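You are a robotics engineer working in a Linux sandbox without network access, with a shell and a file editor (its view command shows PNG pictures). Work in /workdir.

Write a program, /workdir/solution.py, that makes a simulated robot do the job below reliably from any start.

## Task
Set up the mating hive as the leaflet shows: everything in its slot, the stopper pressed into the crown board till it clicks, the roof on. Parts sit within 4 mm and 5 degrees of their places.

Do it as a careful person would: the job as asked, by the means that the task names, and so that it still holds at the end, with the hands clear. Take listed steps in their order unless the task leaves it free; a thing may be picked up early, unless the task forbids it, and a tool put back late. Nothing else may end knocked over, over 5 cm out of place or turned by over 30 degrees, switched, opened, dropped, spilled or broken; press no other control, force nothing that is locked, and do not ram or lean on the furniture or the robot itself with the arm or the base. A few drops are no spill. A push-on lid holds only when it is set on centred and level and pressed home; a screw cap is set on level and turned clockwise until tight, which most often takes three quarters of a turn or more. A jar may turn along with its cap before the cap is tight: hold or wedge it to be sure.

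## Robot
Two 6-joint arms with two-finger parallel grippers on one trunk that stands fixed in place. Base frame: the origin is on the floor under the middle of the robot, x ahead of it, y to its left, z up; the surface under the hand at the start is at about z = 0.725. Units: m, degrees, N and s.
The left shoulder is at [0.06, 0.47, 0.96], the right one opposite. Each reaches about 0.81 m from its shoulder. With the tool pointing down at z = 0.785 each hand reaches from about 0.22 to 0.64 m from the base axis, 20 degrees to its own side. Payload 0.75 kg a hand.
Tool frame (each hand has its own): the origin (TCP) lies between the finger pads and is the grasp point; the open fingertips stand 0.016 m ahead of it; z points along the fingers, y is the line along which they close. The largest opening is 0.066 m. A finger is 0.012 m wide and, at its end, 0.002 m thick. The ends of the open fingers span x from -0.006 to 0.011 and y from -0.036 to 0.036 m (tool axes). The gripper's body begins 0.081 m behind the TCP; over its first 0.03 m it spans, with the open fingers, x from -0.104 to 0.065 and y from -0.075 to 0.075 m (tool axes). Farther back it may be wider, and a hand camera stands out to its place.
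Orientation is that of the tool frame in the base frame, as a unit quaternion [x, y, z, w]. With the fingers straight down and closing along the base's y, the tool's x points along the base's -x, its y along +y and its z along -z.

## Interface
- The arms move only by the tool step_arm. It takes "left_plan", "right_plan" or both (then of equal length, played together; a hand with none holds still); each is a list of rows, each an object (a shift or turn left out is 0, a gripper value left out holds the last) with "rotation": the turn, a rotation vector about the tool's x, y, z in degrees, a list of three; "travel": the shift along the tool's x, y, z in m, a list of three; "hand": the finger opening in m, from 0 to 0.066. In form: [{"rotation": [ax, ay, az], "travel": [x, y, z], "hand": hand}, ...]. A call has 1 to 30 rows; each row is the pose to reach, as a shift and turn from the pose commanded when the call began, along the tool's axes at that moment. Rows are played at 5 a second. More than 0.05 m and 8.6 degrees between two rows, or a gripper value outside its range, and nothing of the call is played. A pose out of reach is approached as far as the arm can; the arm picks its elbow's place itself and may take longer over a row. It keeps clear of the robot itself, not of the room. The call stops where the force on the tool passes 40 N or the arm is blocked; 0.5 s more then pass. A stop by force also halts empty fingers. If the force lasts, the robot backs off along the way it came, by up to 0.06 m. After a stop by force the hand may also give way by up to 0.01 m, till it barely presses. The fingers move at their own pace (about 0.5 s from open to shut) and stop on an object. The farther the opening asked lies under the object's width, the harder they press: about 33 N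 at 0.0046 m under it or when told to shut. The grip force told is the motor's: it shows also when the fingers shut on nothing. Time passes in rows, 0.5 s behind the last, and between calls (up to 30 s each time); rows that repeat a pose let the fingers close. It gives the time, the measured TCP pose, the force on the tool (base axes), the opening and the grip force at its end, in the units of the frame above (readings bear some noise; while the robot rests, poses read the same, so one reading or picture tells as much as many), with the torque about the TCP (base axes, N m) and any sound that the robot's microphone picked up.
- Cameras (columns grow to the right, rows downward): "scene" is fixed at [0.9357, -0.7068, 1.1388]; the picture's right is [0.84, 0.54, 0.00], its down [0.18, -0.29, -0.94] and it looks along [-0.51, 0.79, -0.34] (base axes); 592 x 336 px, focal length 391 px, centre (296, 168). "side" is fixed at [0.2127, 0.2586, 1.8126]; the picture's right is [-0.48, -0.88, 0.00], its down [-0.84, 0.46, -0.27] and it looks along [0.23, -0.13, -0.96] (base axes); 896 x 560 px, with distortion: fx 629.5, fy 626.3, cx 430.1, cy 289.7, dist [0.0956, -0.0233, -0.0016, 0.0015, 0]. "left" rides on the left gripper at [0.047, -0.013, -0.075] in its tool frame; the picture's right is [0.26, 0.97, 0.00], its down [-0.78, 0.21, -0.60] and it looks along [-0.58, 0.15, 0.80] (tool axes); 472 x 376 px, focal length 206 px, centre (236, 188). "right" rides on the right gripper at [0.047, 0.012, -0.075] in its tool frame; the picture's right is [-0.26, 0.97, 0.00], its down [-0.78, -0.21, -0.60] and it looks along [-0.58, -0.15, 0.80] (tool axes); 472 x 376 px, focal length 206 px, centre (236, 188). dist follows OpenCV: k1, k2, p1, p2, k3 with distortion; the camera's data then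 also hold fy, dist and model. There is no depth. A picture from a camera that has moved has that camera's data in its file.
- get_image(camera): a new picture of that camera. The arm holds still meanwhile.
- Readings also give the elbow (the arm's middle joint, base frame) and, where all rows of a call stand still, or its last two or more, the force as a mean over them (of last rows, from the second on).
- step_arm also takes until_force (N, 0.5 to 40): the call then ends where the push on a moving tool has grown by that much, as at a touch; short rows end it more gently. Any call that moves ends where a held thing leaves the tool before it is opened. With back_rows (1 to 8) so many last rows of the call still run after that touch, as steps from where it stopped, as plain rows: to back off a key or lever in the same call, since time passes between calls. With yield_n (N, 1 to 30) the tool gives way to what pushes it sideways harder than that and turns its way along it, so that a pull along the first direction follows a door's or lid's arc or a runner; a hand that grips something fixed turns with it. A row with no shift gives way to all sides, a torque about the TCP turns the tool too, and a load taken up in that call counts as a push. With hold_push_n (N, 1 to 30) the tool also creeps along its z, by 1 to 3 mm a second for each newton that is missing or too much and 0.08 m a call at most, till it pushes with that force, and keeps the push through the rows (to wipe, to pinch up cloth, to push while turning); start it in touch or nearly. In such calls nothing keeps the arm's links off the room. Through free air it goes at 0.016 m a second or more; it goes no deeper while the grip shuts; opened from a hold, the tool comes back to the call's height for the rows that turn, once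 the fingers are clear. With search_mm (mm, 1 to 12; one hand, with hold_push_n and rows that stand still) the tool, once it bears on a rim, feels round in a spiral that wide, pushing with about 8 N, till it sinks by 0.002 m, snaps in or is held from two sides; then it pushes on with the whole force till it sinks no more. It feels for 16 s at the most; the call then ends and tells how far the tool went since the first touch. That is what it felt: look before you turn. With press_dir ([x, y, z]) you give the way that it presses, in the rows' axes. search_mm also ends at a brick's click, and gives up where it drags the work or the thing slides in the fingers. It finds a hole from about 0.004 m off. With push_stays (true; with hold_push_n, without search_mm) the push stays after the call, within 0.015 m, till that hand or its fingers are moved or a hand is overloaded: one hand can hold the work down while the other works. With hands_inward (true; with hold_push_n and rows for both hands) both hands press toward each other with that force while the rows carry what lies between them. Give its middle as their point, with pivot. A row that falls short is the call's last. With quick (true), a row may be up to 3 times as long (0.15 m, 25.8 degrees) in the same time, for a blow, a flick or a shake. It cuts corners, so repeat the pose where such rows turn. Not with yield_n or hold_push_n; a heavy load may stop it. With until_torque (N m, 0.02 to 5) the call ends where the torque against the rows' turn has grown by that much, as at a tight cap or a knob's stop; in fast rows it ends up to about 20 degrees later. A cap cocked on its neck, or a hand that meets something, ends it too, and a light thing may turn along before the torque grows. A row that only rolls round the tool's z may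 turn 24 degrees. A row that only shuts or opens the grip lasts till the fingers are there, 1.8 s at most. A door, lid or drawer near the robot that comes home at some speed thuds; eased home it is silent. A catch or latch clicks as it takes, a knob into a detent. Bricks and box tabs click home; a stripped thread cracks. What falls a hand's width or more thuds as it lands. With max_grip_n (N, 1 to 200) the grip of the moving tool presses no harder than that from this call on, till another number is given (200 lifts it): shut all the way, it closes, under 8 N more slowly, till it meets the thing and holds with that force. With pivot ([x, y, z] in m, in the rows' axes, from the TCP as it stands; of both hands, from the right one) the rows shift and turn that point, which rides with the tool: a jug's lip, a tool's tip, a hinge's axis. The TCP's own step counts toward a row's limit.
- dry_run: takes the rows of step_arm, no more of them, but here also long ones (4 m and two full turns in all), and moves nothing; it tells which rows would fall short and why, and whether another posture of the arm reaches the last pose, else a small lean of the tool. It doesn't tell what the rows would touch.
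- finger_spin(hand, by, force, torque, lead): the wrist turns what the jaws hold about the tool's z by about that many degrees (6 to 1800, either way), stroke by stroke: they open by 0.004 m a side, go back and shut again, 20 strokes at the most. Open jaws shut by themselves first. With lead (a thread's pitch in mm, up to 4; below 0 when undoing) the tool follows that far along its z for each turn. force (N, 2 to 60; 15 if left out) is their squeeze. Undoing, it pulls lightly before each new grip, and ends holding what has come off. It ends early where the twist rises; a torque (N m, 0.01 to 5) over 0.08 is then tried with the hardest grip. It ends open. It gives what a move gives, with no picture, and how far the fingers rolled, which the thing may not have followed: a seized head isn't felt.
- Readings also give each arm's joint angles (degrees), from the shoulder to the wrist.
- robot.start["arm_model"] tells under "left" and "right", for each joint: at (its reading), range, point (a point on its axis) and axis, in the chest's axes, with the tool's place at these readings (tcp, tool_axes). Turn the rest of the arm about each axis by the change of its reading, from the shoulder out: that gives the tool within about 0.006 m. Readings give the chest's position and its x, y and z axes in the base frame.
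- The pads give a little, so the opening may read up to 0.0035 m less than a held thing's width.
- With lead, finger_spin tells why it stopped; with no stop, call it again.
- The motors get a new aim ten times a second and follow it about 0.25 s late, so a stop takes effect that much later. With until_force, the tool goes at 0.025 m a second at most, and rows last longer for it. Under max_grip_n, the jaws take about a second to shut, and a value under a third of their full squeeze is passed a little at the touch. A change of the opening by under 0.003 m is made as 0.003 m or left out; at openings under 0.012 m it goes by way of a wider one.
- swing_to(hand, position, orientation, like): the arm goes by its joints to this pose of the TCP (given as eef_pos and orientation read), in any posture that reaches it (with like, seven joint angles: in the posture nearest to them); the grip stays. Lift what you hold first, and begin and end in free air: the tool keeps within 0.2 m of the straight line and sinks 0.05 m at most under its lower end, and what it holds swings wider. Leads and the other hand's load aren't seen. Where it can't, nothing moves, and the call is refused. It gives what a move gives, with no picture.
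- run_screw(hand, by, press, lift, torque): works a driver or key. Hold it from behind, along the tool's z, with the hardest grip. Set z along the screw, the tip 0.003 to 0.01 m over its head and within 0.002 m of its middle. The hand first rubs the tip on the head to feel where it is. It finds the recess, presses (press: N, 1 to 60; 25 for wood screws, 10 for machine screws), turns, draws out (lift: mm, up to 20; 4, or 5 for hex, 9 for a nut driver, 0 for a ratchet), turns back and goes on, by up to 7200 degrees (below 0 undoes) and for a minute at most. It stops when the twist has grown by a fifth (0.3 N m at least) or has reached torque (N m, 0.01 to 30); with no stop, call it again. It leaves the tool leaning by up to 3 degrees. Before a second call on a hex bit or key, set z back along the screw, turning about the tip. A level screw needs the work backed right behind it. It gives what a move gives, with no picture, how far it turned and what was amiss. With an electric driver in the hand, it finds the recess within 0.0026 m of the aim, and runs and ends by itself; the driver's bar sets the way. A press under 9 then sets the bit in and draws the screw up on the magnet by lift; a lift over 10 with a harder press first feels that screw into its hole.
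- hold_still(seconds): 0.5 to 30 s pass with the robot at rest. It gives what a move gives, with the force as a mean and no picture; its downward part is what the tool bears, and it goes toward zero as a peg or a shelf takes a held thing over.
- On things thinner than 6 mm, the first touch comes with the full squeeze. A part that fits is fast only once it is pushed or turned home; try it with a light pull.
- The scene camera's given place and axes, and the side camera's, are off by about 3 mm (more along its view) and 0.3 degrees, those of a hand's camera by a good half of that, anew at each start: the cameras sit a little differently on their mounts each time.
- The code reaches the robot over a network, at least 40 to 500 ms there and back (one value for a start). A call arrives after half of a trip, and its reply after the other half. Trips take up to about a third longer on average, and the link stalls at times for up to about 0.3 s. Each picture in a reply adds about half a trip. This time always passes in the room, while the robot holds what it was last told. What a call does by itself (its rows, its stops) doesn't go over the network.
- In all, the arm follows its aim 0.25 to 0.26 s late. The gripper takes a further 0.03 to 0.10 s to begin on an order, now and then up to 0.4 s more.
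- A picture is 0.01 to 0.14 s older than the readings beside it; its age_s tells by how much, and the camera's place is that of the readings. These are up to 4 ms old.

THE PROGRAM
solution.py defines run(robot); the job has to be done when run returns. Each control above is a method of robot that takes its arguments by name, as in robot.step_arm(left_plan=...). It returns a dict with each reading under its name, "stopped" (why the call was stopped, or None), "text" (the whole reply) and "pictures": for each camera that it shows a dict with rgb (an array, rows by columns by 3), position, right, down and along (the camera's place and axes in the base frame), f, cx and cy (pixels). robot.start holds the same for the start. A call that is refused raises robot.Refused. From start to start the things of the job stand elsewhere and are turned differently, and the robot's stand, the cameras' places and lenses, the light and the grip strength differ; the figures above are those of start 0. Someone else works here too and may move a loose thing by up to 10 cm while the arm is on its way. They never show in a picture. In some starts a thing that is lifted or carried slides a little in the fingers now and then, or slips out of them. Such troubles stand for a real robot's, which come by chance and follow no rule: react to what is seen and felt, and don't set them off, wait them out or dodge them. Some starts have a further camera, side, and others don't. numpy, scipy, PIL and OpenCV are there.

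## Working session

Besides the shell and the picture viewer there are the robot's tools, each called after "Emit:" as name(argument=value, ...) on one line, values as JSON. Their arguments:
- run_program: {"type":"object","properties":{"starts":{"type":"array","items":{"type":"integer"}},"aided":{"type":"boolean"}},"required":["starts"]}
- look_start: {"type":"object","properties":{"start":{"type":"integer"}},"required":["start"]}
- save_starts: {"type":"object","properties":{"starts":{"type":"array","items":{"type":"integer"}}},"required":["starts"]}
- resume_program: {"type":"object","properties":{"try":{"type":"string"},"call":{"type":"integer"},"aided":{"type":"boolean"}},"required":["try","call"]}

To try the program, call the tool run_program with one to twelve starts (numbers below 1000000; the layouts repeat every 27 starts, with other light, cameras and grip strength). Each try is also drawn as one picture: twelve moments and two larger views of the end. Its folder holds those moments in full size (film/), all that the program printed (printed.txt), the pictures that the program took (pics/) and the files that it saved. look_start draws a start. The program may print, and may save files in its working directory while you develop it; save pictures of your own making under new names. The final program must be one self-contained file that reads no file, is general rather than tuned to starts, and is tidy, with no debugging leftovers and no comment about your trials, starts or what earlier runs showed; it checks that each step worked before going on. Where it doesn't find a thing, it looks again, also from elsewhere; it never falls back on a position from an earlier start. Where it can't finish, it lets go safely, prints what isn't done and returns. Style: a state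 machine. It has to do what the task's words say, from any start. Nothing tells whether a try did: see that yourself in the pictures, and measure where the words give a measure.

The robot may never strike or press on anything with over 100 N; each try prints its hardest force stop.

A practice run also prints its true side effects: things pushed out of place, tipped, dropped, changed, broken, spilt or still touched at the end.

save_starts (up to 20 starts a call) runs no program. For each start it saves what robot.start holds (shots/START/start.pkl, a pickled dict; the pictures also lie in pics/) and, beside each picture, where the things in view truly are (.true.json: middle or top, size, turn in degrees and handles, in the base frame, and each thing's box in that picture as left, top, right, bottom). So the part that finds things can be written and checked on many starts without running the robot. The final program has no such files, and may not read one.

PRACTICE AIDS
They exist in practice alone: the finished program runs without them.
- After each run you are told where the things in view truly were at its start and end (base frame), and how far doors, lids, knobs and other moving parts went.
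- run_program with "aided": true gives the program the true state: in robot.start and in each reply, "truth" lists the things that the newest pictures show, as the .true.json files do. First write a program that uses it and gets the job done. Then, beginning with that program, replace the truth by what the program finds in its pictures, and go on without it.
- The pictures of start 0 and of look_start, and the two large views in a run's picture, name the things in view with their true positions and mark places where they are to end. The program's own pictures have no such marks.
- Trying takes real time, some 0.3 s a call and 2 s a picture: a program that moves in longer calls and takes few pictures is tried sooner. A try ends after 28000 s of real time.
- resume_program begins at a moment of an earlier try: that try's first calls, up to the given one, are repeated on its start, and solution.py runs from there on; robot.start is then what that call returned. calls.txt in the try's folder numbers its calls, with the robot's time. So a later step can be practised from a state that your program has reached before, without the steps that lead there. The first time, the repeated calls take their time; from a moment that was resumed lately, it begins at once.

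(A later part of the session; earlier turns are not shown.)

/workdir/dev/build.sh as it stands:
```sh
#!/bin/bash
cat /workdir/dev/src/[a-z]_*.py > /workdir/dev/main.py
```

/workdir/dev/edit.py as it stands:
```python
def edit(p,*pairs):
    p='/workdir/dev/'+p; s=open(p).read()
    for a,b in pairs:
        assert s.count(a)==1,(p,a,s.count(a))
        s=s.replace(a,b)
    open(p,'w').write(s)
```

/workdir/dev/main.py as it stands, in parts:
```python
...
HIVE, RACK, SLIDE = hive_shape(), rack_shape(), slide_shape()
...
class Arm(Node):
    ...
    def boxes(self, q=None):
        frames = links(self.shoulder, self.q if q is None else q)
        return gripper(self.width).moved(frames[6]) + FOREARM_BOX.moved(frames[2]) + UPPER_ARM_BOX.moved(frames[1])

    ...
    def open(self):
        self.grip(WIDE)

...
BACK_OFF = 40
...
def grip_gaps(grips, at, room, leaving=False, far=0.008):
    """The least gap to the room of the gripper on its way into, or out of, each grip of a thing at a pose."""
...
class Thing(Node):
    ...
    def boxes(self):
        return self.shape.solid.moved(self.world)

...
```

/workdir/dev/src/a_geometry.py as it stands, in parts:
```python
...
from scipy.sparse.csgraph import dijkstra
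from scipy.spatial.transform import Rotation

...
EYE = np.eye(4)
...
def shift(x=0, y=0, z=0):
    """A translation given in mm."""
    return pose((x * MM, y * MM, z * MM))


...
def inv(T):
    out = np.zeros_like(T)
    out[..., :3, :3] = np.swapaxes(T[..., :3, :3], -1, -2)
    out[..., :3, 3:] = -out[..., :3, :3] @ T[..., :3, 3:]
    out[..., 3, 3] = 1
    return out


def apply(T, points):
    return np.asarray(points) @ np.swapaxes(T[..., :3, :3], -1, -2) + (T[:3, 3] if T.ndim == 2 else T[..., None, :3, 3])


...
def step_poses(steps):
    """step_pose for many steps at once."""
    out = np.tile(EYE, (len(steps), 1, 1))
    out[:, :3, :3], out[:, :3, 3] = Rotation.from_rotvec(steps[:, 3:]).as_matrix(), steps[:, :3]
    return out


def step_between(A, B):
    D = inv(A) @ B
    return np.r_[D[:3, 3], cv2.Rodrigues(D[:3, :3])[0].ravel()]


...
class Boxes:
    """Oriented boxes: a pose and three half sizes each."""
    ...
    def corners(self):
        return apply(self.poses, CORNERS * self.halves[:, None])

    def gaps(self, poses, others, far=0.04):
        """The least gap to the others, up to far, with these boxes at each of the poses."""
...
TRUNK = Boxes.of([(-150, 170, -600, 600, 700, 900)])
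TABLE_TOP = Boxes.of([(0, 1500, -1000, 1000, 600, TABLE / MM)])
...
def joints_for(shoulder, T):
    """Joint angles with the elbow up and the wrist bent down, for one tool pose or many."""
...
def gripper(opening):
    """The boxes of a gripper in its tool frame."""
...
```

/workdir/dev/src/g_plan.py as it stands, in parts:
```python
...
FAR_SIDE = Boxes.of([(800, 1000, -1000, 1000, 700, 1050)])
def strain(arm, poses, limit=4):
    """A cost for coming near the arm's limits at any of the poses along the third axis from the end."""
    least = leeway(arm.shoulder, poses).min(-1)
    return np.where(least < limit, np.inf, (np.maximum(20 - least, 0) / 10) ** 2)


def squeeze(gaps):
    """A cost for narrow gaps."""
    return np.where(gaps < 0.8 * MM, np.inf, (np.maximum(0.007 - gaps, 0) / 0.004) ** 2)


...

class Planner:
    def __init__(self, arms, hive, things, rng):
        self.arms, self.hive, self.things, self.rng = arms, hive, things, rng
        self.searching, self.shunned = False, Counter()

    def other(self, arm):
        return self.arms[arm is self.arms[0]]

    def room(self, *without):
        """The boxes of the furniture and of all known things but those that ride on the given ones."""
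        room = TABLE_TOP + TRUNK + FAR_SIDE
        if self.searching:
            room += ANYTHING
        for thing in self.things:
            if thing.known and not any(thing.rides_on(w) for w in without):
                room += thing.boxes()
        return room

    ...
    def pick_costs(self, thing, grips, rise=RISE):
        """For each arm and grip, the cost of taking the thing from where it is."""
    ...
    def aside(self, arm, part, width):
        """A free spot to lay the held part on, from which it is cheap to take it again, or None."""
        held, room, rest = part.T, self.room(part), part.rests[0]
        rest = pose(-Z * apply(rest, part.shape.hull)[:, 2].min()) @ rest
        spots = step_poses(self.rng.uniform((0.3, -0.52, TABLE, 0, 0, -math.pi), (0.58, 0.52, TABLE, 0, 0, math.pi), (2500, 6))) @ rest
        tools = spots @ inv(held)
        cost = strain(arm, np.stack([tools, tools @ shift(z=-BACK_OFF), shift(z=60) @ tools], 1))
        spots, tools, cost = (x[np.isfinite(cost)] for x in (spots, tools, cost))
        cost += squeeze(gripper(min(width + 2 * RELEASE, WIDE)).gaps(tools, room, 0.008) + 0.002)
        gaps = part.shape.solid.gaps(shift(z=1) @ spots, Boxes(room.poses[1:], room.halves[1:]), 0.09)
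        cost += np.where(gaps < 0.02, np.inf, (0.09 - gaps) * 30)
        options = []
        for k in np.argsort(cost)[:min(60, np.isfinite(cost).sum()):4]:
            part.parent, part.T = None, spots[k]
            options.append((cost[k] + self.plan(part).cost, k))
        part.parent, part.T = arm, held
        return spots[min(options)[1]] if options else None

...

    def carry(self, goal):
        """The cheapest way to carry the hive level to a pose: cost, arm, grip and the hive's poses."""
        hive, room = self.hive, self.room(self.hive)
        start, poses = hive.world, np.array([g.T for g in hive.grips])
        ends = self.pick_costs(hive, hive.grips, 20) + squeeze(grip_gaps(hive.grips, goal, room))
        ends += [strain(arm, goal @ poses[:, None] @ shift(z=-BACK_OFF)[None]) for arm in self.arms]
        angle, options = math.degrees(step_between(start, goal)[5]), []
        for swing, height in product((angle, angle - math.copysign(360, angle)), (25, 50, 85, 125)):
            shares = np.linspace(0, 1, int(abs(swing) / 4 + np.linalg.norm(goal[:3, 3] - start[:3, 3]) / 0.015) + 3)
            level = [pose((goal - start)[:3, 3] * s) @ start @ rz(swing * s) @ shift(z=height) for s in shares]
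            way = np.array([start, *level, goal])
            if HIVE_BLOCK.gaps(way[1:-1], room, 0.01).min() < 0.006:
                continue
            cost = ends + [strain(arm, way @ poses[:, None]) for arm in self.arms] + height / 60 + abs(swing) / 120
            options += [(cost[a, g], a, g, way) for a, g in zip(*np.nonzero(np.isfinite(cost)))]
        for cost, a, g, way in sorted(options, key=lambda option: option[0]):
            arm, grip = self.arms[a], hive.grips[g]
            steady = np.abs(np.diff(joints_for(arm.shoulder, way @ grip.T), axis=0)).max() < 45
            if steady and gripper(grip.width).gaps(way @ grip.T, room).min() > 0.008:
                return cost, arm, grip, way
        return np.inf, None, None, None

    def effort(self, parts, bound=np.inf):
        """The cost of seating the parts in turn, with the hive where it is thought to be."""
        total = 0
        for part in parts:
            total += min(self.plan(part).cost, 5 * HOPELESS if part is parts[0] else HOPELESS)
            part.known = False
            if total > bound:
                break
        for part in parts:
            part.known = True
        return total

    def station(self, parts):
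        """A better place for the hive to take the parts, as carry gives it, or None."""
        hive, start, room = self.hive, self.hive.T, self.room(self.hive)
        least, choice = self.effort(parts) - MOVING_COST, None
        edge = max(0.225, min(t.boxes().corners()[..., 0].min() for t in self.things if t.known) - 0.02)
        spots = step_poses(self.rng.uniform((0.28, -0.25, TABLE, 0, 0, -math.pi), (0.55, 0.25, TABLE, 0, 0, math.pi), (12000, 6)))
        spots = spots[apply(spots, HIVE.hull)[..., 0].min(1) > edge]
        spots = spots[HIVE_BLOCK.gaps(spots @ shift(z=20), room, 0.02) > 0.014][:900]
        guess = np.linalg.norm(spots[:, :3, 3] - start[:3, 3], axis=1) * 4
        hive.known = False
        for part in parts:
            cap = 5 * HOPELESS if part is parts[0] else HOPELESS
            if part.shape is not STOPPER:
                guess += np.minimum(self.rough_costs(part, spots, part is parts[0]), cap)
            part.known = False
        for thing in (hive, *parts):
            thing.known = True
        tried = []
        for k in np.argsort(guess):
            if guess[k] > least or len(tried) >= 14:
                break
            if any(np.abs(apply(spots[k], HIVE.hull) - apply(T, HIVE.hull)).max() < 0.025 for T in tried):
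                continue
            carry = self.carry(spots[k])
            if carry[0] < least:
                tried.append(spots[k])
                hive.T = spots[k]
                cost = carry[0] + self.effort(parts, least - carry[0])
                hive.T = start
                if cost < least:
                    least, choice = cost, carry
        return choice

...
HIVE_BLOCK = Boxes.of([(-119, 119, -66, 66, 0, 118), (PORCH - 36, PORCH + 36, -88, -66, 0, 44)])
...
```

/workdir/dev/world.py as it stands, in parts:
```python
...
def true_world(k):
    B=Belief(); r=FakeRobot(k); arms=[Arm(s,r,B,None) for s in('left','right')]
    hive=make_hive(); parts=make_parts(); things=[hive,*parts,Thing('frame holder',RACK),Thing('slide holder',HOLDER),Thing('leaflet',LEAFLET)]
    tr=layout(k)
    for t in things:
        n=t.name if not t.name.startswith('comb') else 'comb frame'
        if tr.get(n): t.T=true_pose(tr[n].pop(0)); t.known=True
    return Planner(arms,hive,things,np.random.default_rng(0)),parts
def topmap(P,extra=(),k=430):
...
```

```bash
cd /workdir/dev; cat p3.py; python3 - <<'E'
from edit import edit
s=open('src/g_plan.py').read()
a=s.index('    def carry(self, goal):'); b=s.index('    def effort(self')
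s=s[:a]+'''    def on_table(self, shape, poses, overhang):
        """Whether the shape, at each pose, keeps to the part of the table that the things were found on."""
        sides = ConvexHull(self.ground).equations
        return (apply(poses, shape.hull)[..., :2] @ sides[:, :2].T + sides[:, 2]).max((1, 2)) < overhang

    def drag(self, goal, vias):
        """The cheapest way to slide the hive to a pose: cost, arm, grip and the hive's poses."""
        hive, room = self.hive, self.room(self.hive)
        start, poses, others = hive.world, np.array([g.T for g in hive.grips]), self.room(self.hive, table=False)
        ends = self.pick_costs(hive, hive.grips, 0) + squeeze(grip_gaps(hive.grips, goal, room))
        ends += [strain(arm, goal @ poses[:, None] @ shift(z=-2 * BACK_OFF)[None]) for arm in self.arms]
        options, least = [], min(0.008, HIVE_BLOCK.gaps(start, others)[0] - 0.002)
        for via in (start, *vias) if np.isfinite(ends.min()) else ():
            way = np.array([*sliding(start, via), *sliding(via, goal)])
            if len(options) < 12 and HIVE_BLOCK.gaps(way, others, 0.01).min() > least:
                cost = ends + [strain(arm, way @ poses[:, None]) for arm in self.arms] + len(way) / 25
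                options += [(cost[a, g], a, g, way) for a, g in zip(*np.nonzero(np.isfinite(cost)))]
        for cost, a, g, way in sorted(options, key=lambda option: option[0]):
            arm, grip = self.arms[a], hive.grips[g]
            steady = np.abs(np.diff(joints_for(arm.shoulder, way @ grip.T), axis=0)).max() < 45
            if steady and gripper(grip.width).gaps(way @ grip.T, room).min() > 0.008:
                return cost, arm, grip, way
        return np.inf, None, None, None

'''+s[b:]
open('src/g_plan.py','w').write(s)
edit('src/g_plan.py',
("""    def room(self, *without):""","""    def room(self, *without, table=True):"""),
("room = TABLE_TOP + TRUNK + FAR_SIDE\n","room = TRUNK + FAR_SIDE + TABLE_TOP if table else TRUNK + FAR_SIDE\n"),
("self.searching, self.shunned = False, Counter()","self.searching, self.shunned, self.ground = False, Counter(), None"),
("as carry gives it","as drag gives it"),
("""        hive, start, room = self.hive, self.hive.T, self.room(self.hive)
""","""        hive, start, room = self.hive, self.hive.T, self.room(self.hive, table=False)
"""),
("""        edge = max(0.225, min(t.boxes().corners()[..., 0].min() for t in self.things if t.known) - 0.02)
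""",""),
("""        spots = spots[apply(spots, HIVE.hull)[..., 0].min(1) > edge]
        spots = spots[HIVE_BLOCK.gaps(spots @ shift(z=20), room, 0.02) > 0.014][:900]
""","""        spots = spots[self.on_table(HIVE, spots, 0.03)]
        spots = spots[HIVE_BLOCK.gaps(spots, room, 0.02) > 0.014][:900]
        vias = [T for T in sorted(spots, key=lambda T: len(sliding(start, T)))[:200:4]
                if HIVE_BLOCK.gaps(np.array(sliding(start, T)), room, 0.01)[1:].min() > 0.006]
"""),
("""            carry = self.carry(spots[k])
            if carry[0] < least:""","""            drag = self.drag(spots[k], vias)
            if drag[0] < least:"""),
("cost = carry[0] + self.effort(parts, least - carry[0])","cost = drag[0] + self.effort(parts, least - drag[0])"),
("least, choice = cost, carry","least, choice = cost, drag"),
("""        gaps = part.shape.solid.gaps(shift(z=1) @ spots, Boxes(room.poses[1:], room.halves[1:]), 0.09)
""","""        gaps = part.shape.solid.gaps(spots, self.room(part, table=False), 0.09)
"""),
("""        tools = spots @ inv(held)
""","""        spots = spots[self.on_table(part.shape, spots, 0.01)]
        tools = spots @ inv(held)
"""),
("""class Planner:""","""def sliding(A, B):
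    \"\"\"Poses on the table from just after A to B.\"\"\"
    angle, way = step_between(A, B)[5], (B - A)[:3, 3]
    n = int(max(abs(angle) / 0.05, np.linalg.norm(way) / 0.008)) + 1
    shares = np.arange(1, n + 1)[:, None] / n
    return list(step_poses(np.c_[A[:3, 3] + shares * way, shares * Z * (angle + step_between(EYE, A)[5])]))


class Planner:"""))
edit('src/g_plan.py',("""    return list(step_poses(np.c_[A[:3, 3] + shares * way, shares * Z * (angle + step_between(EYE, A)[5])]))""",
"""    return list(step_poses(np.c_[A[:3, 3] + shares * way, (math.atan2(A[1, 0], A[0, 0]) + shares * angle) * Z]))"""))
edit('src/a_geometry.py',("from scipy.spatial.transform","from scipy.spatial import ConvexHull\nfrom scipy.spatial.transform"))
edit('world.py',("    return Planner(arms,hive,things,np.random.default_rng(0)),parts","    P=Planner(arms,hive,things,np.random.default_rng(0)); P.ground=np.vstack([apply(t.world,t.shape.hull)[:,:2] for t in things if t.known]); return P,parts"))
E
./build.sh
```

```text
from world import *
ims=[]
for k in map(int,sys.argv[1:]):
    P,parts=true_world(k); parts=[p for p in parts if p.known]; t0=time.time(); e0=P.effort(parts)
    c=P.station(parts); t1=time.time()-t0; extra=[]
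    if c: extra=[HIVE_BLOCK.moved(P.hive.T)]; P.hive.T=c[3][-1]
    ims.append(topmap(P,extra,300)); cv2.putText(ims[-1],str(k),(5,20),0,.7,(255,255,255),2)
    out=[]
    for p in parts:
        pl=P.plan(p); out.append('%4.1f%s'%(pl.cost,pl.arm.name[0])); p.known=False
    print('%2d %5.1f'%(k,e0),'carry %4.1f %s h%3.0f'%(c[0],c[1].name[0],(c[3][1][2,3]-TABLE)*1000) if c else 'stay             ',P.hive.T[:2,3],' '.join(out),'%.1fs'%t1,flush=True)
save('a%s.png'%sys.argv[1],sheet(ims,4))
```

```bash
cd /workdir/dev; ls; wc -l src/*.py; cat src/h_job.py
```

```text
__pycache__
build.sh
c1.pkl
c1.py
cal.py
cal2.py
calls.py
common.py
dev.py
e1.pkl
e1.py
e2.py
e3.py
edit.py
ex.py
f1.py
j1.pkl
j1.py
j2.pkl
j2.py
j3.py
j4.py
j5.pkl
j5.py
j6.py
jc.py
kin.py
m1.py
m2.py
m3.py
m4.py
main.py
meas.py
meas2.py
p1.py
p2.py
p3.py
pr.sh
rematch.py
show.py
src
stub.sh
t1.py
vis.py
world.py
x1.py
zz.py
  257 src/a_geometry.py
  165 src/b_things.py
  321 src/c_vision.py
  114 src/d_search.py
  207 src/e_arm.py
  133 src/f_parts.py
  331 src/g_plan.py
  485 src/h_job.py
 2013 total


# ------------------------------------------------------------------ the job

# Tool poses for looking the table over with the left hand: x, y, z, turn and tilt.
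SURVEY = [(0.44, 0.2, 1.06, -20, 0), (0.36, 0.42, 1.06, -80, 0), (0.54, 0.42, 1.05, -100, 12), (0.29, 0.27, 1.07, 15, 0)]
SECOND_SURVEY = [(0.3, 0.14, 1.0, -50, 0), (0.58, 0.2, 1.04, -45, -15), (0.5, 0.48, 1.0, 20, 0), (0.3, 0.5, 1.0, 60, 0)]


class Job:
    """The state machine. Each state is a method that returns the next state."""

    def __init__(self, robot):
        self.robot, self.belief, self.rng = robot, Belief(), np.random.default_rng(0)
        self.arms = [Arm(side, robot, self.belief, self.call) for side in ("left", "right")]
        self.hive, self.parts = make_hive(), make_parts()
        self.slide, excluder, feeder, *frames, self.crown, self.stopper, self.roof = self.parts
        self.rack = Thing("frame holder", RACK, HALF_TURN)
        for part, x in zip((*frames, excluder), (*RACK_SLOTS, RACK_END_SLOT)):
            part.parent, part.T = self.rack, shift(x, 0, 12)
        self.large = [self.hive, self.roof, Thing("leaflet", LEAFLET, rests=(rx(-28),)), self.rack, self.crown, feeder]
        self.small = [Thing("slide holder", HOLDER, (EYE, rz(90))), self.slide, self.stopper]
        self.things = [*self.large, *self.small, excluder, *frames]
        for thing in self.things:
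            self.belief.reset(thing, thing.doubt())
        self.planner = Planner(self.arms, self.hive, self.things, self.rng)
        self.part = self.arm = self.plan = None
        self.troubles, self.stations, self.clicked = 0, 0, False

    def run(self):
        state = self.survey
        while state:
            try:
                state = state()
            except (Trouble, self.robot.Refused) as trouble:
                print("Trouble:", trouble)
                self.troubles += 1
                state = self.recover if self.troubles < 8 else None

    def call(self, name, **arguments):
        reply = getattr(self.robot, name)(**arguments)
        if name != "get_image":
            for arm in self.arms:
                arm.sense(reply)
            if self.part is self.stopper and any(sound in reply["text"] for sound in ("snap", "click")):
                self.clicked = True
        return reply

    # -------------------------------------------------------------- seeing

    def known(self):
        return [t for t in self.things if t.known]

    def family(self, thing):
        return [t for t in self.things if t.rides_on(thing)]

    def photo(self, arm):
        return arm.picture(self.planner.other(arm))

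    def match(self, pictures, things):
        """Refines the belief by the pictures. Returns those things that don't show where they should."""
        before, results = self.belief.save(), []
        for size, penalty in ((0, 0), (3, 2.5)):
            for thing in things:
                self.belief.loosen(thing, thing.doubt(size))
            for arm in self.arms:
                self.belief.loosen(arm, np.eye(6) * math.radians(0.1 * size))
            fit = Fit(self.belief, pictures, things, self.known(), tries=2)
            results.append((fit.merit - penalty, fit, self.belief.save()))
            self.belief.restore(before)
        _, self.fit, after = max(results, key=lambda result: result[0])
        lost = [t for t in things if self.fit.due[t] > 12 and self.fit.share[t] < t.least_share()]
        rest = [t for t in things if t not in lost]
        if not lost:
            self.belief.restore(after)
            self.fit.keep()
            return []
        lost = [t for t in lost if self.fit.due[t] > 60 or any(p.shows(p.project(t.centre()), 15) for p in pictures)]
        return lost + (self.match(pictures, rest) if rest else [])

    def observe(self, arms, things):
        """Looks at the things with the arms' cameras; they have to be about where they are thought to be."""
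        lost = self.match([self.photo(arm) for arm in arms], things)
        for thing in lost:
            thing.known = False
        if lost:
            raise Trouble("not where it was: " + ", ".join(t.name for t in lost))

    def spot(self, thing, pictures):
        """Searches the pictures for a thing, together with what rides on it."""
        family = self.family(thing)
        others = [t for t in self.known() if t not in family]
        hull = outermost(np.vstack([apply(inv(thing.world) @ t.world, t.shape.hull) for t in family]))
        hunt = Hunt(pictures, hull, set().union(*(t.shape.materials for t in family)), others, self.rng)
        guesses = hunt.best(thing.rests) + (hunt.best(thing.rests, True, 2) if thing is self.slide else [])
        if thing.handled:
            guesses += [thing.world, *hunt.fallen(thing.world)]
        if len(pictures) == 1:
            guesses = [T for T in guesses if np.linalg.norm((T - pictures[0].camera.world)[:2, 3]) < 0.33]
        before, results = self.belief.save(), []
        for guess, T in product(guesses, thing.turns):
            thing.parent, thing.T = None, guess @ T
            self.belief.reset(thing, thing.doubt(6 if len(pictures) == 1 else 4))
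            views = sorted(pictures, key=lambda p: -p.shows(p.project(apply(thing.T, hull))).mean()
                           / np.linalg.norm(p.camera.world[:3, 3] - thing.centre()))[:3]
            fit = Fit(self.belief, views, family, others + family, tries=1, reach=12)
            due = sum(fit.due.values())
            if due > 10 and sum(fit.share[t] * fit.due[t] for t in family) > (SEEN + 0.08) * due:
                results.append((fit.merit, fit, self.belief.save()))
            self.belief.restore(before)
        if results:
            _, self.fit, after = max(results, key=lambda result: result[0])
            self.belief.restore(after)
            self.fit.keep()
            for member in family:
                member.known = True
        return bool(results)

    def look_round(self, views):
        """Looks from each view with each empty hand, and finds what is not known yet."""
        pictures = []
        for arm in self.arms:
            if arm.load:
                continue
            arm.open()
            for x, y, z, turned, tilt in views:
                if self.go(arm, pose((x, y * arm.mirror, z)) @ rz(turned * arm.mirror) @ ry(tilt) @ DOWN, must=False):
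                    pictures.append(self.photo(arm))
                    for thing in self.match(pictures[-1:], self.known()) if self.known() else ():
                        for member in self.family(thing.parent or thing):
                            member.known = False
                    for thing in self.large:
                        if not thing.known:
                            self.spot(thing, pictures[-1:])
            self.park(arm)
        for thing in self.things:
            if not thing.known:
                self.spot(thing, pictures)

    def look_for(self, thing):
        """Looks from several sides at the place where a thing was last."""
        focus, pictures = np.r_[thing.centre()[:2], TABLE + 0.04], []
        for _ in range(4):
            arm, tool = self.planner.fresh_view(focus, pictures)
            if arm is None:
                return
            arm.open()
            self.make_way(arm, [tool])
            if self.go(arm, tool, must=False):
                pictures.append(self.photo(arm))
                self.match(pictures[-1:], self.known())
                if len(pictures) > 1 and self.spot(thing, pictures):
                    return

    # -------------------------------------------------------------- moving

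    def go(self, arm, T, must=True):
        """Takes the tool to a pose through free air."""
        other, goal = self.planner.other(arm), joints_for(arm.shoulder, T)
        chain = self.planner.route(arm, goal) if leeway(arm.shoulder, T) > -2 else None
        if chain is None and leeway(arm.shoulder, T) > -2 and np.abs(other.q - other.home).max() > 8 and not other.load:
            self.park(other)
            chain = self.planner.route(arm, goal)
        if chain is None and must:
            raise Trouble(f"no free way for the {arm.name} arm")
        if chain is not None:
            arm.travel(chain)
        return chain is not None

    def park(self, arm):
        chain = self.planner.route(arm, arm.home) if np.abs(arm.q - arm.home).max() > 8 else None
        if chain:
            arm.travel(chain)

    def make_way(self, arm, tools):
        """Parks the other arm if it stands near any of the poses that this tool will take."""
        other = self.planner.other(arm)
        busy = [arm.boxes(q) for q in joints_for(arm.shoulder, np.array(tools))]
        if not other.load and other.boxes().gaps(EYE, sum(busy[1:], busy[0]), 0.07)[0] < 0.06:
            self.park(other)

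    def rise(self, arm):
        """Lifts the tool straight up till it is well clear of everything."""
        poses = np.array([shift(z=h) @ arm.T for h in range(0, 150, 10)])
        poses = poses[np.cumprod(leeway(arm.shoulder, poses) > min(2, leeway(arm.shoulder, arm.T) - 1)) > 0]
        gaps = arm.hand().gaps(poses, self.planner.room(arm), 0.024)
        k = (gaps - np.arange(len(gaps)) * 1e-5).argmax()
        if k > 2:
            arm.glide(poses[2], pace=0.006)
        if k:
            arm.glide(poses[k])

    def lower(self, arm, T, points, within=1.2 * MM):
        """Moves the tool to a pose by short steps. False if something holds it up."""
        start, step = arm.T, step_between(arm.T, T)
        count = int(np.linalg.norm(step[:3]) / 0.022) + 1
        for k in range(count):
            goal, bias = start @ step_pose(step * (k + 1) / count), arm.bias.copy()
            for _ in range(3):
                arm.glide(goal, pace=0.008)
                short = (arm.T - goal)[:3, 3] @ unit((start - T)[:3, 3])
                if arm.miss(goal, points) < (within if k == count - 1 else max(within, 2 * MM)) and short < 2 * MM:
                    break
            if short > 2.4 * MM:
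                arm.bias = bias
                return False
        return True

    # -------------------------------------------------------------- taking and letting go

    def take(self, arm, thing, grip):
        """Looks, closes in and grips the thing."""
        def tool(back=0):
            return thing.world @ grip.T @ shift(z=-back)

        giver = thing.parent if isinstance(thing.parent, Arm) else None
        eyes, near = [arm, giver] if giver else [arm], [t for t in (thing, thing.parent) if t in self.things]
        self.make_way(arm, [tool(), tool(120), shift(z=RISE) @ tool()])
        arm.open()
        for back in (120, 85):
            if gripper(WIDE).gaps(tool(back), self.planner.room(), 0.03)[0] > 0.02 and self.go(arm, tool(back), must=False):
                self.observe(eyes, near if giver else [t for t in self.known() if t in near or self.is_near(t, thing)])
                break
        arm.grip(grip.opening)
        self.go(arm, tool(BACK_OFF))
        for _ in range(3):
            self.observe(eyes, near)
            off = arm.miss(tool(BACK_OFF))
            arm.settle(tool(BACK_OFF), 1.5 * MM)
            if off < 4 * MM:
                break
        if not self.lower(arm, tool(), FINGERTIPS):
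            arm.glide(tool(BACK_OFF))
            raise Trouble(f"the fingers met something on their way to the {thing.name}")
        arm.grip(0)
        if not max(0.3 * grip.width, grip.width - 0.012) < arm.width < grip.width + 0.006:
            arm.grip(grip.opening)
            arm.glide(arm.T @ shift(z=-BACK_OFF))
            raise Trouble(f"the {thing.name} is not between the fingers")
        if giver:
            giver.load = None
            giver.grip(WIDE)
            giver.glide(giver.T @ shift(z=-2 * BACK_OFF))
        thing.parent, thing.T, thing.handled = arm, inv(grip.T), thing is not self.hive
        arm.hold(thing)
        self.belief.reset(thing, thing.at_pads(spread(1.5, 0.4, 1.5, 0.8, 2.5, 0.6) if grip.final else spread(2, 1, 2, 5, 5, 5)))

    @staticmethod
    def is_near(one, two):
        return np.linalg.norm(one.centre() - two.centre()) < 0.22

    def let_go(self, arm, parent):
        """Opens a little, backs out and rises. The thing then rides on the parent, or on the table."""
        thing = arm.load
        arm.mass = 0
        arm.glide(arm.T, learn=0)
        thing.parent, thing.T = parent, inv(parent.world if parent else EYE) @ thing.world
        if parent is None:
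            thing.T = laid_down(thing)
        arm.load = None
        arm.grip(min(arm.width + (RELEASE if parent else 3 * RELEASE), WIDE))
        self.belief.reset(thing, thing.doubt(1.5))
        arm.glide(arm.T @ shift(z=-BACK_OFF), pace=0.008)
        self.rise(arm)

    def put_down(self, arm, T):
        """Stands the held thing on the table at a pose that lies just below it."""
        tool = T @ inv(arm.load.T)
        arm.settle(shift(z=8) @ tool, 2 * MM)
        arm.glide(shift(z=-2) @ tool, pace=0.004, learn=0)
        self.let_go(arm, None)

    # -------------------------------------------------------------- the states

    def survey(self):
        for views in (SURVEY, SECOND_SURVEY):
            if not all(t.known for t in self.things):
                self.look_round(views)
        missing = [t.name for t in (self.hive, *self.parts) if not t.known]
        if missing:
            raise Trouble("not found: " + ", ".join(missing))
        self.planner.searching = False
        self.arm = next((arm for arm in self.arms if arm.load), None)
        return self.decide if self.arm else self.choose

    def choose(self):
        left = [p for p in self.parts if not p.placed]
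        if not left:
            return self.finish
        self.part = left[0]
        self.plan = self.planner.plan(self.part)
        if len(left) == len(self.parts) and not self.stations or self.plan.cost > 11 and self.stations < 5:
            self.stations += 1
            self.carry = self.planner.station(left)
            if self.carry:
                return self.station
        if np.isinf(self.plan.cost):
            raise Trouble(f"no way to take the {self.part.name}")
        return self.pick

    def station(self):
        _, arm, grip, way = self.carry
        print("Standing the hive within reach")
        self.make_way(arm, way[::4] @ grip.T)
        self.take(arm, self.hive, grip)
        arm.mass = sum(t.mass for t in self.family(self.hive))
        arm.glide(way[1] @ grip.T, pace=0.006)
        arm.settle(way[1] @ grip.T, 3 * MM)
        arm.follow(joints_for(arm.shoulder, way[2:-1] @ grip.T), learn=0.5)
        self.observe([arm], [self.hive])
        self.put_down(arm, way[-1])
        self.inspect(arm, [self.hive])
        return self.choose

    def inspect(self, arm, things):
        """Looks at things from a good viewpoint."""
        arm.open()
        view = self.planner.viewpoint(arm, [(t.shape, t.world) for t in things], things[0].centre(),
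                                      self.planner.room() + self.planner.other(arm).boxes())
        if view is not None:
            self.go(arm, view, must=False)
        self.observe([arm], things)

    def pick(self):
        print("Taking the", self.part.name)
        self.arm = self.plan.arm
        self.planner.shunned[self.arm, id(self.plan.grip)] += 0.5
        self.take(self.arm, self.part, self.plan.grip)
        self.rise(self.arm)
        return self.decide

    def decide(self):
        """Chooses, by how the part lies in the fingers, between seating it, passing it on and laying it down."""
        arm, part = self.arm, self.part
        self.belief.loosen(part, part.doubt())
        self.observe([arm], [part])
        self.goal = self.planner.goal_for(arm, part, arm.width)
        if self.goal is not None:
            return self.seat
        place = self.planner.place_costs(part, self.hive.world[None], self.planner.room(part, self.hive))[0].min(1)
        held = Grip(inv(part.T), arm.width, min(arm.width + 0.012, WIDE), 0, False)
        self.passing = self.planner.handover(arm, part, held, place[self.arms.index(self.planner.other(arm))])
        return self.hand_over if np.isfinite(self.passing[0]) else self.set_aside

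    def hand_over(self):
        print("Passing it to the other hand")
        giver, (_, grip, meeting) = self.arm, self.passing
        self.make_way(giver, [meeting @ inv(self.part.T)])
        self.go(giver, meeting @ inv(self.part.T))
        self.take(self.planner.other(giver), self.part, grip)
        self.arm = self.planner.other(giver)
        return self.decide

    def set_aside(self):
        print("Laying it where it is easier to take")
        spot = self.planner.aside(self.arm, self.part, self.arm.width)
        if spot is None:
            raise Trouble(f"no place to lay the {self.part.name}")
        self.go(self.arm, shift(z=40) @ spot @ inv(self.part.T))
        self.put_down(self.arm, spot)
        self.inspect(self.arm, [self.part])
        return self.choose

    def watch(self, tools):
        """Sets the free hand where its camera sees the part go in. Returns the arms that look."""
        arm, part, other = self.arm, self.part, self.planner.other(self.arm)
        room = self.planner.room(part)
        for T in tools:
            room += arm.boxes(joints_for(arm.shoulder, T))
        gate = self.hive.world @ part.stops[1] @ self.goal
        room += part.shape.solid.moved(gate) + part.shape.solid.moved(self.hive.world @ part.stops[0] @ self.goal)
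        view = self.planner.viewpoint(other, [(part.shape, gate), (HIVE, self.hive.world)], apply(gate, part.shape.middle), room)
        other.open()
        if view is not None and (other.miss(view) < MM or self.go(other, view, must=False)):
            return [arm, other]
        self.park(other)
        return [arm]

    def site(self, part):
        """The hive's pose, shifted for the stopper by as much as the crown board is off its middle."""
        return self.hive.world @ pose(self.crown.T[:3, 3] * (1, 1, 0) * (part is self.stopper))

    def seat(self):
        """Lines the part up by sight at each stop, and lowers it to its goal."""
        arm, part, hive = self.arm, self.part, self.hive
        points = apply(part.T, part.shape.hull)

        def tool(stop):
            return self.site(part) @ stop @ self.goal @ inv(part.T)

        self.eyes = self.watch([tool(stop) for stop in (part.stops[0], part.stops[1], EYE)])
        self.go(arm, tool(part.stops[0]))
        k, hitches, looks = 0, 0, 0
        while True:
            self.belief.loosen(part, part.doubt(0.3))
            self.belief.loosen(hive, hive.doubt(0.2))
            self.observe(self.eyes, [part, hive] + [self.crown] * (part is self.stopper))
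            at, goal = inv(self.site(part)) @ part.world, part.stops[k] @ self.goal
            looks += 1
            if k > 1 and part.off(at, goal)[:, 2].max() > (4 if part is self.roof else 2.4) * MM:
                hitches += 1
                if hitches > 5:
                    raise Trouble(f"the {part.name} does not go in")
                k, looks = k - 1, 0
                arm.glide(tool(part.stops[k]), learn=0)
                arm.settle(tool(part.stops[k]), 0.7 * MM, points)
                continue
            if k == len(part.stops) - 1:
                return self.leave
            off = np.abs(apply(at, part.shape.hull) - apply(goal, part.shape.hull))[:, :2].max()
            arm.settle(tool(part.stops[k]), (2.5 if k == 0 else 0.8) * MM, points)
            if off < (6 if k == 0 else 1.8) * MM or looks > 3:
                k, looks = k + 1, 0
                self.lower(arm, tool(part.stops[k]), points)

    def leave(self):
        """Lets the part go and sees that it stays in its place."""
        arm, part = self.arm, self.part
        self.let_go(arm, self.hive)
        arm.open()
        self.observe(self.eyes, [part, self.hive] + [self.crown] * (part is self.stopper))
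        off = part.off(inv(self.site(part)) @ part.world, part.stops[-1] @ self.goal)
        if np.linalg.norm(off.mean(0)[:2]) > 4 * MM or off[:, 2].max() > 4.5 * MM:
            raise Trouble(f"the {part.name} is not in its place")
        if part is self.stopper:
            return self.press
        part.placed = True
        if part is not self.crown:
            part.T = self.goal
        return self.choose

    def press(self):
        """Pushes on the stopper with the shut fingers, harder and harder, till it clicks."""
        arm = self.arm
        home = pose(apply(self.site(self.stopper) @ self.goal, Z * STOPPER.high[2]), arm.T[:3, :3]) @ inv(TIP)
        arm.grip(0)
        arm.settle(shift(z=12) @ home, 1.5 * MM)
        arm.glide(shift(z=4) @ home, pace=0.004, learn=0)
        for push in (8, 14, 20, 25, 30):
            if not self.clicked:
                arm.bear_down(home, push)
        arm.bear_down(home, 0)
        arm.glide(shift(z=BACK_OFF) @ home, learn=0)
        if not self.clicked:
            raise Trouble("the stopper did not click")
        self.stopper.placed, self.stopper.T = True, self.goal
        return self.choose

    def recover(self):
        """Gets the hands clear and finds again what is not where it was."""
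        for arm in self.arms:
            if arm.has_lost_load():
                thing, arm.load, arm.mass = arm.load, None, 0
                thing.parent, thing.T, thing.known = None, thing.world, False
            elif arm.load:
                arm.load.known = True
        if self.hive.parent:
            self.put_down(self.hive.parent, laid_down(self.hive))
        lost = [t for t in self.things if not t.known]
        self.planner.searching = bool(lost)
        for arm in self.arms:
            self.rise(arm)
        for thing in lost:
            if not thing.known:
                self.look_for(thing)
        return self.survey

    def finish(self):
        for arm in self.arms:
            self.park(arm)
        print("Done")


def laid_down(thing):
    """The nearest pose in which a thing rests on the table."""
    rest = max(thing.rests, key=lambda R: R[2, :3] @ thing.world[2, :3])
    flat = thing.world[:3, :3] @ rest[:3, :3].T
    T = rz(math.degrees(math.atan2(flat[1, 0] - flat[0, 1], flat[0, 0] + flat[1, 1]))) @ rest
    T[:3, 3] = thing.centre() - apply(T, thing.shape.middle)
    T[2, 3] += TABLE - apply(T, thing.shape.hull)[:, 2].min()
    return T


def run(robot):
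    Job(robot).run()
```

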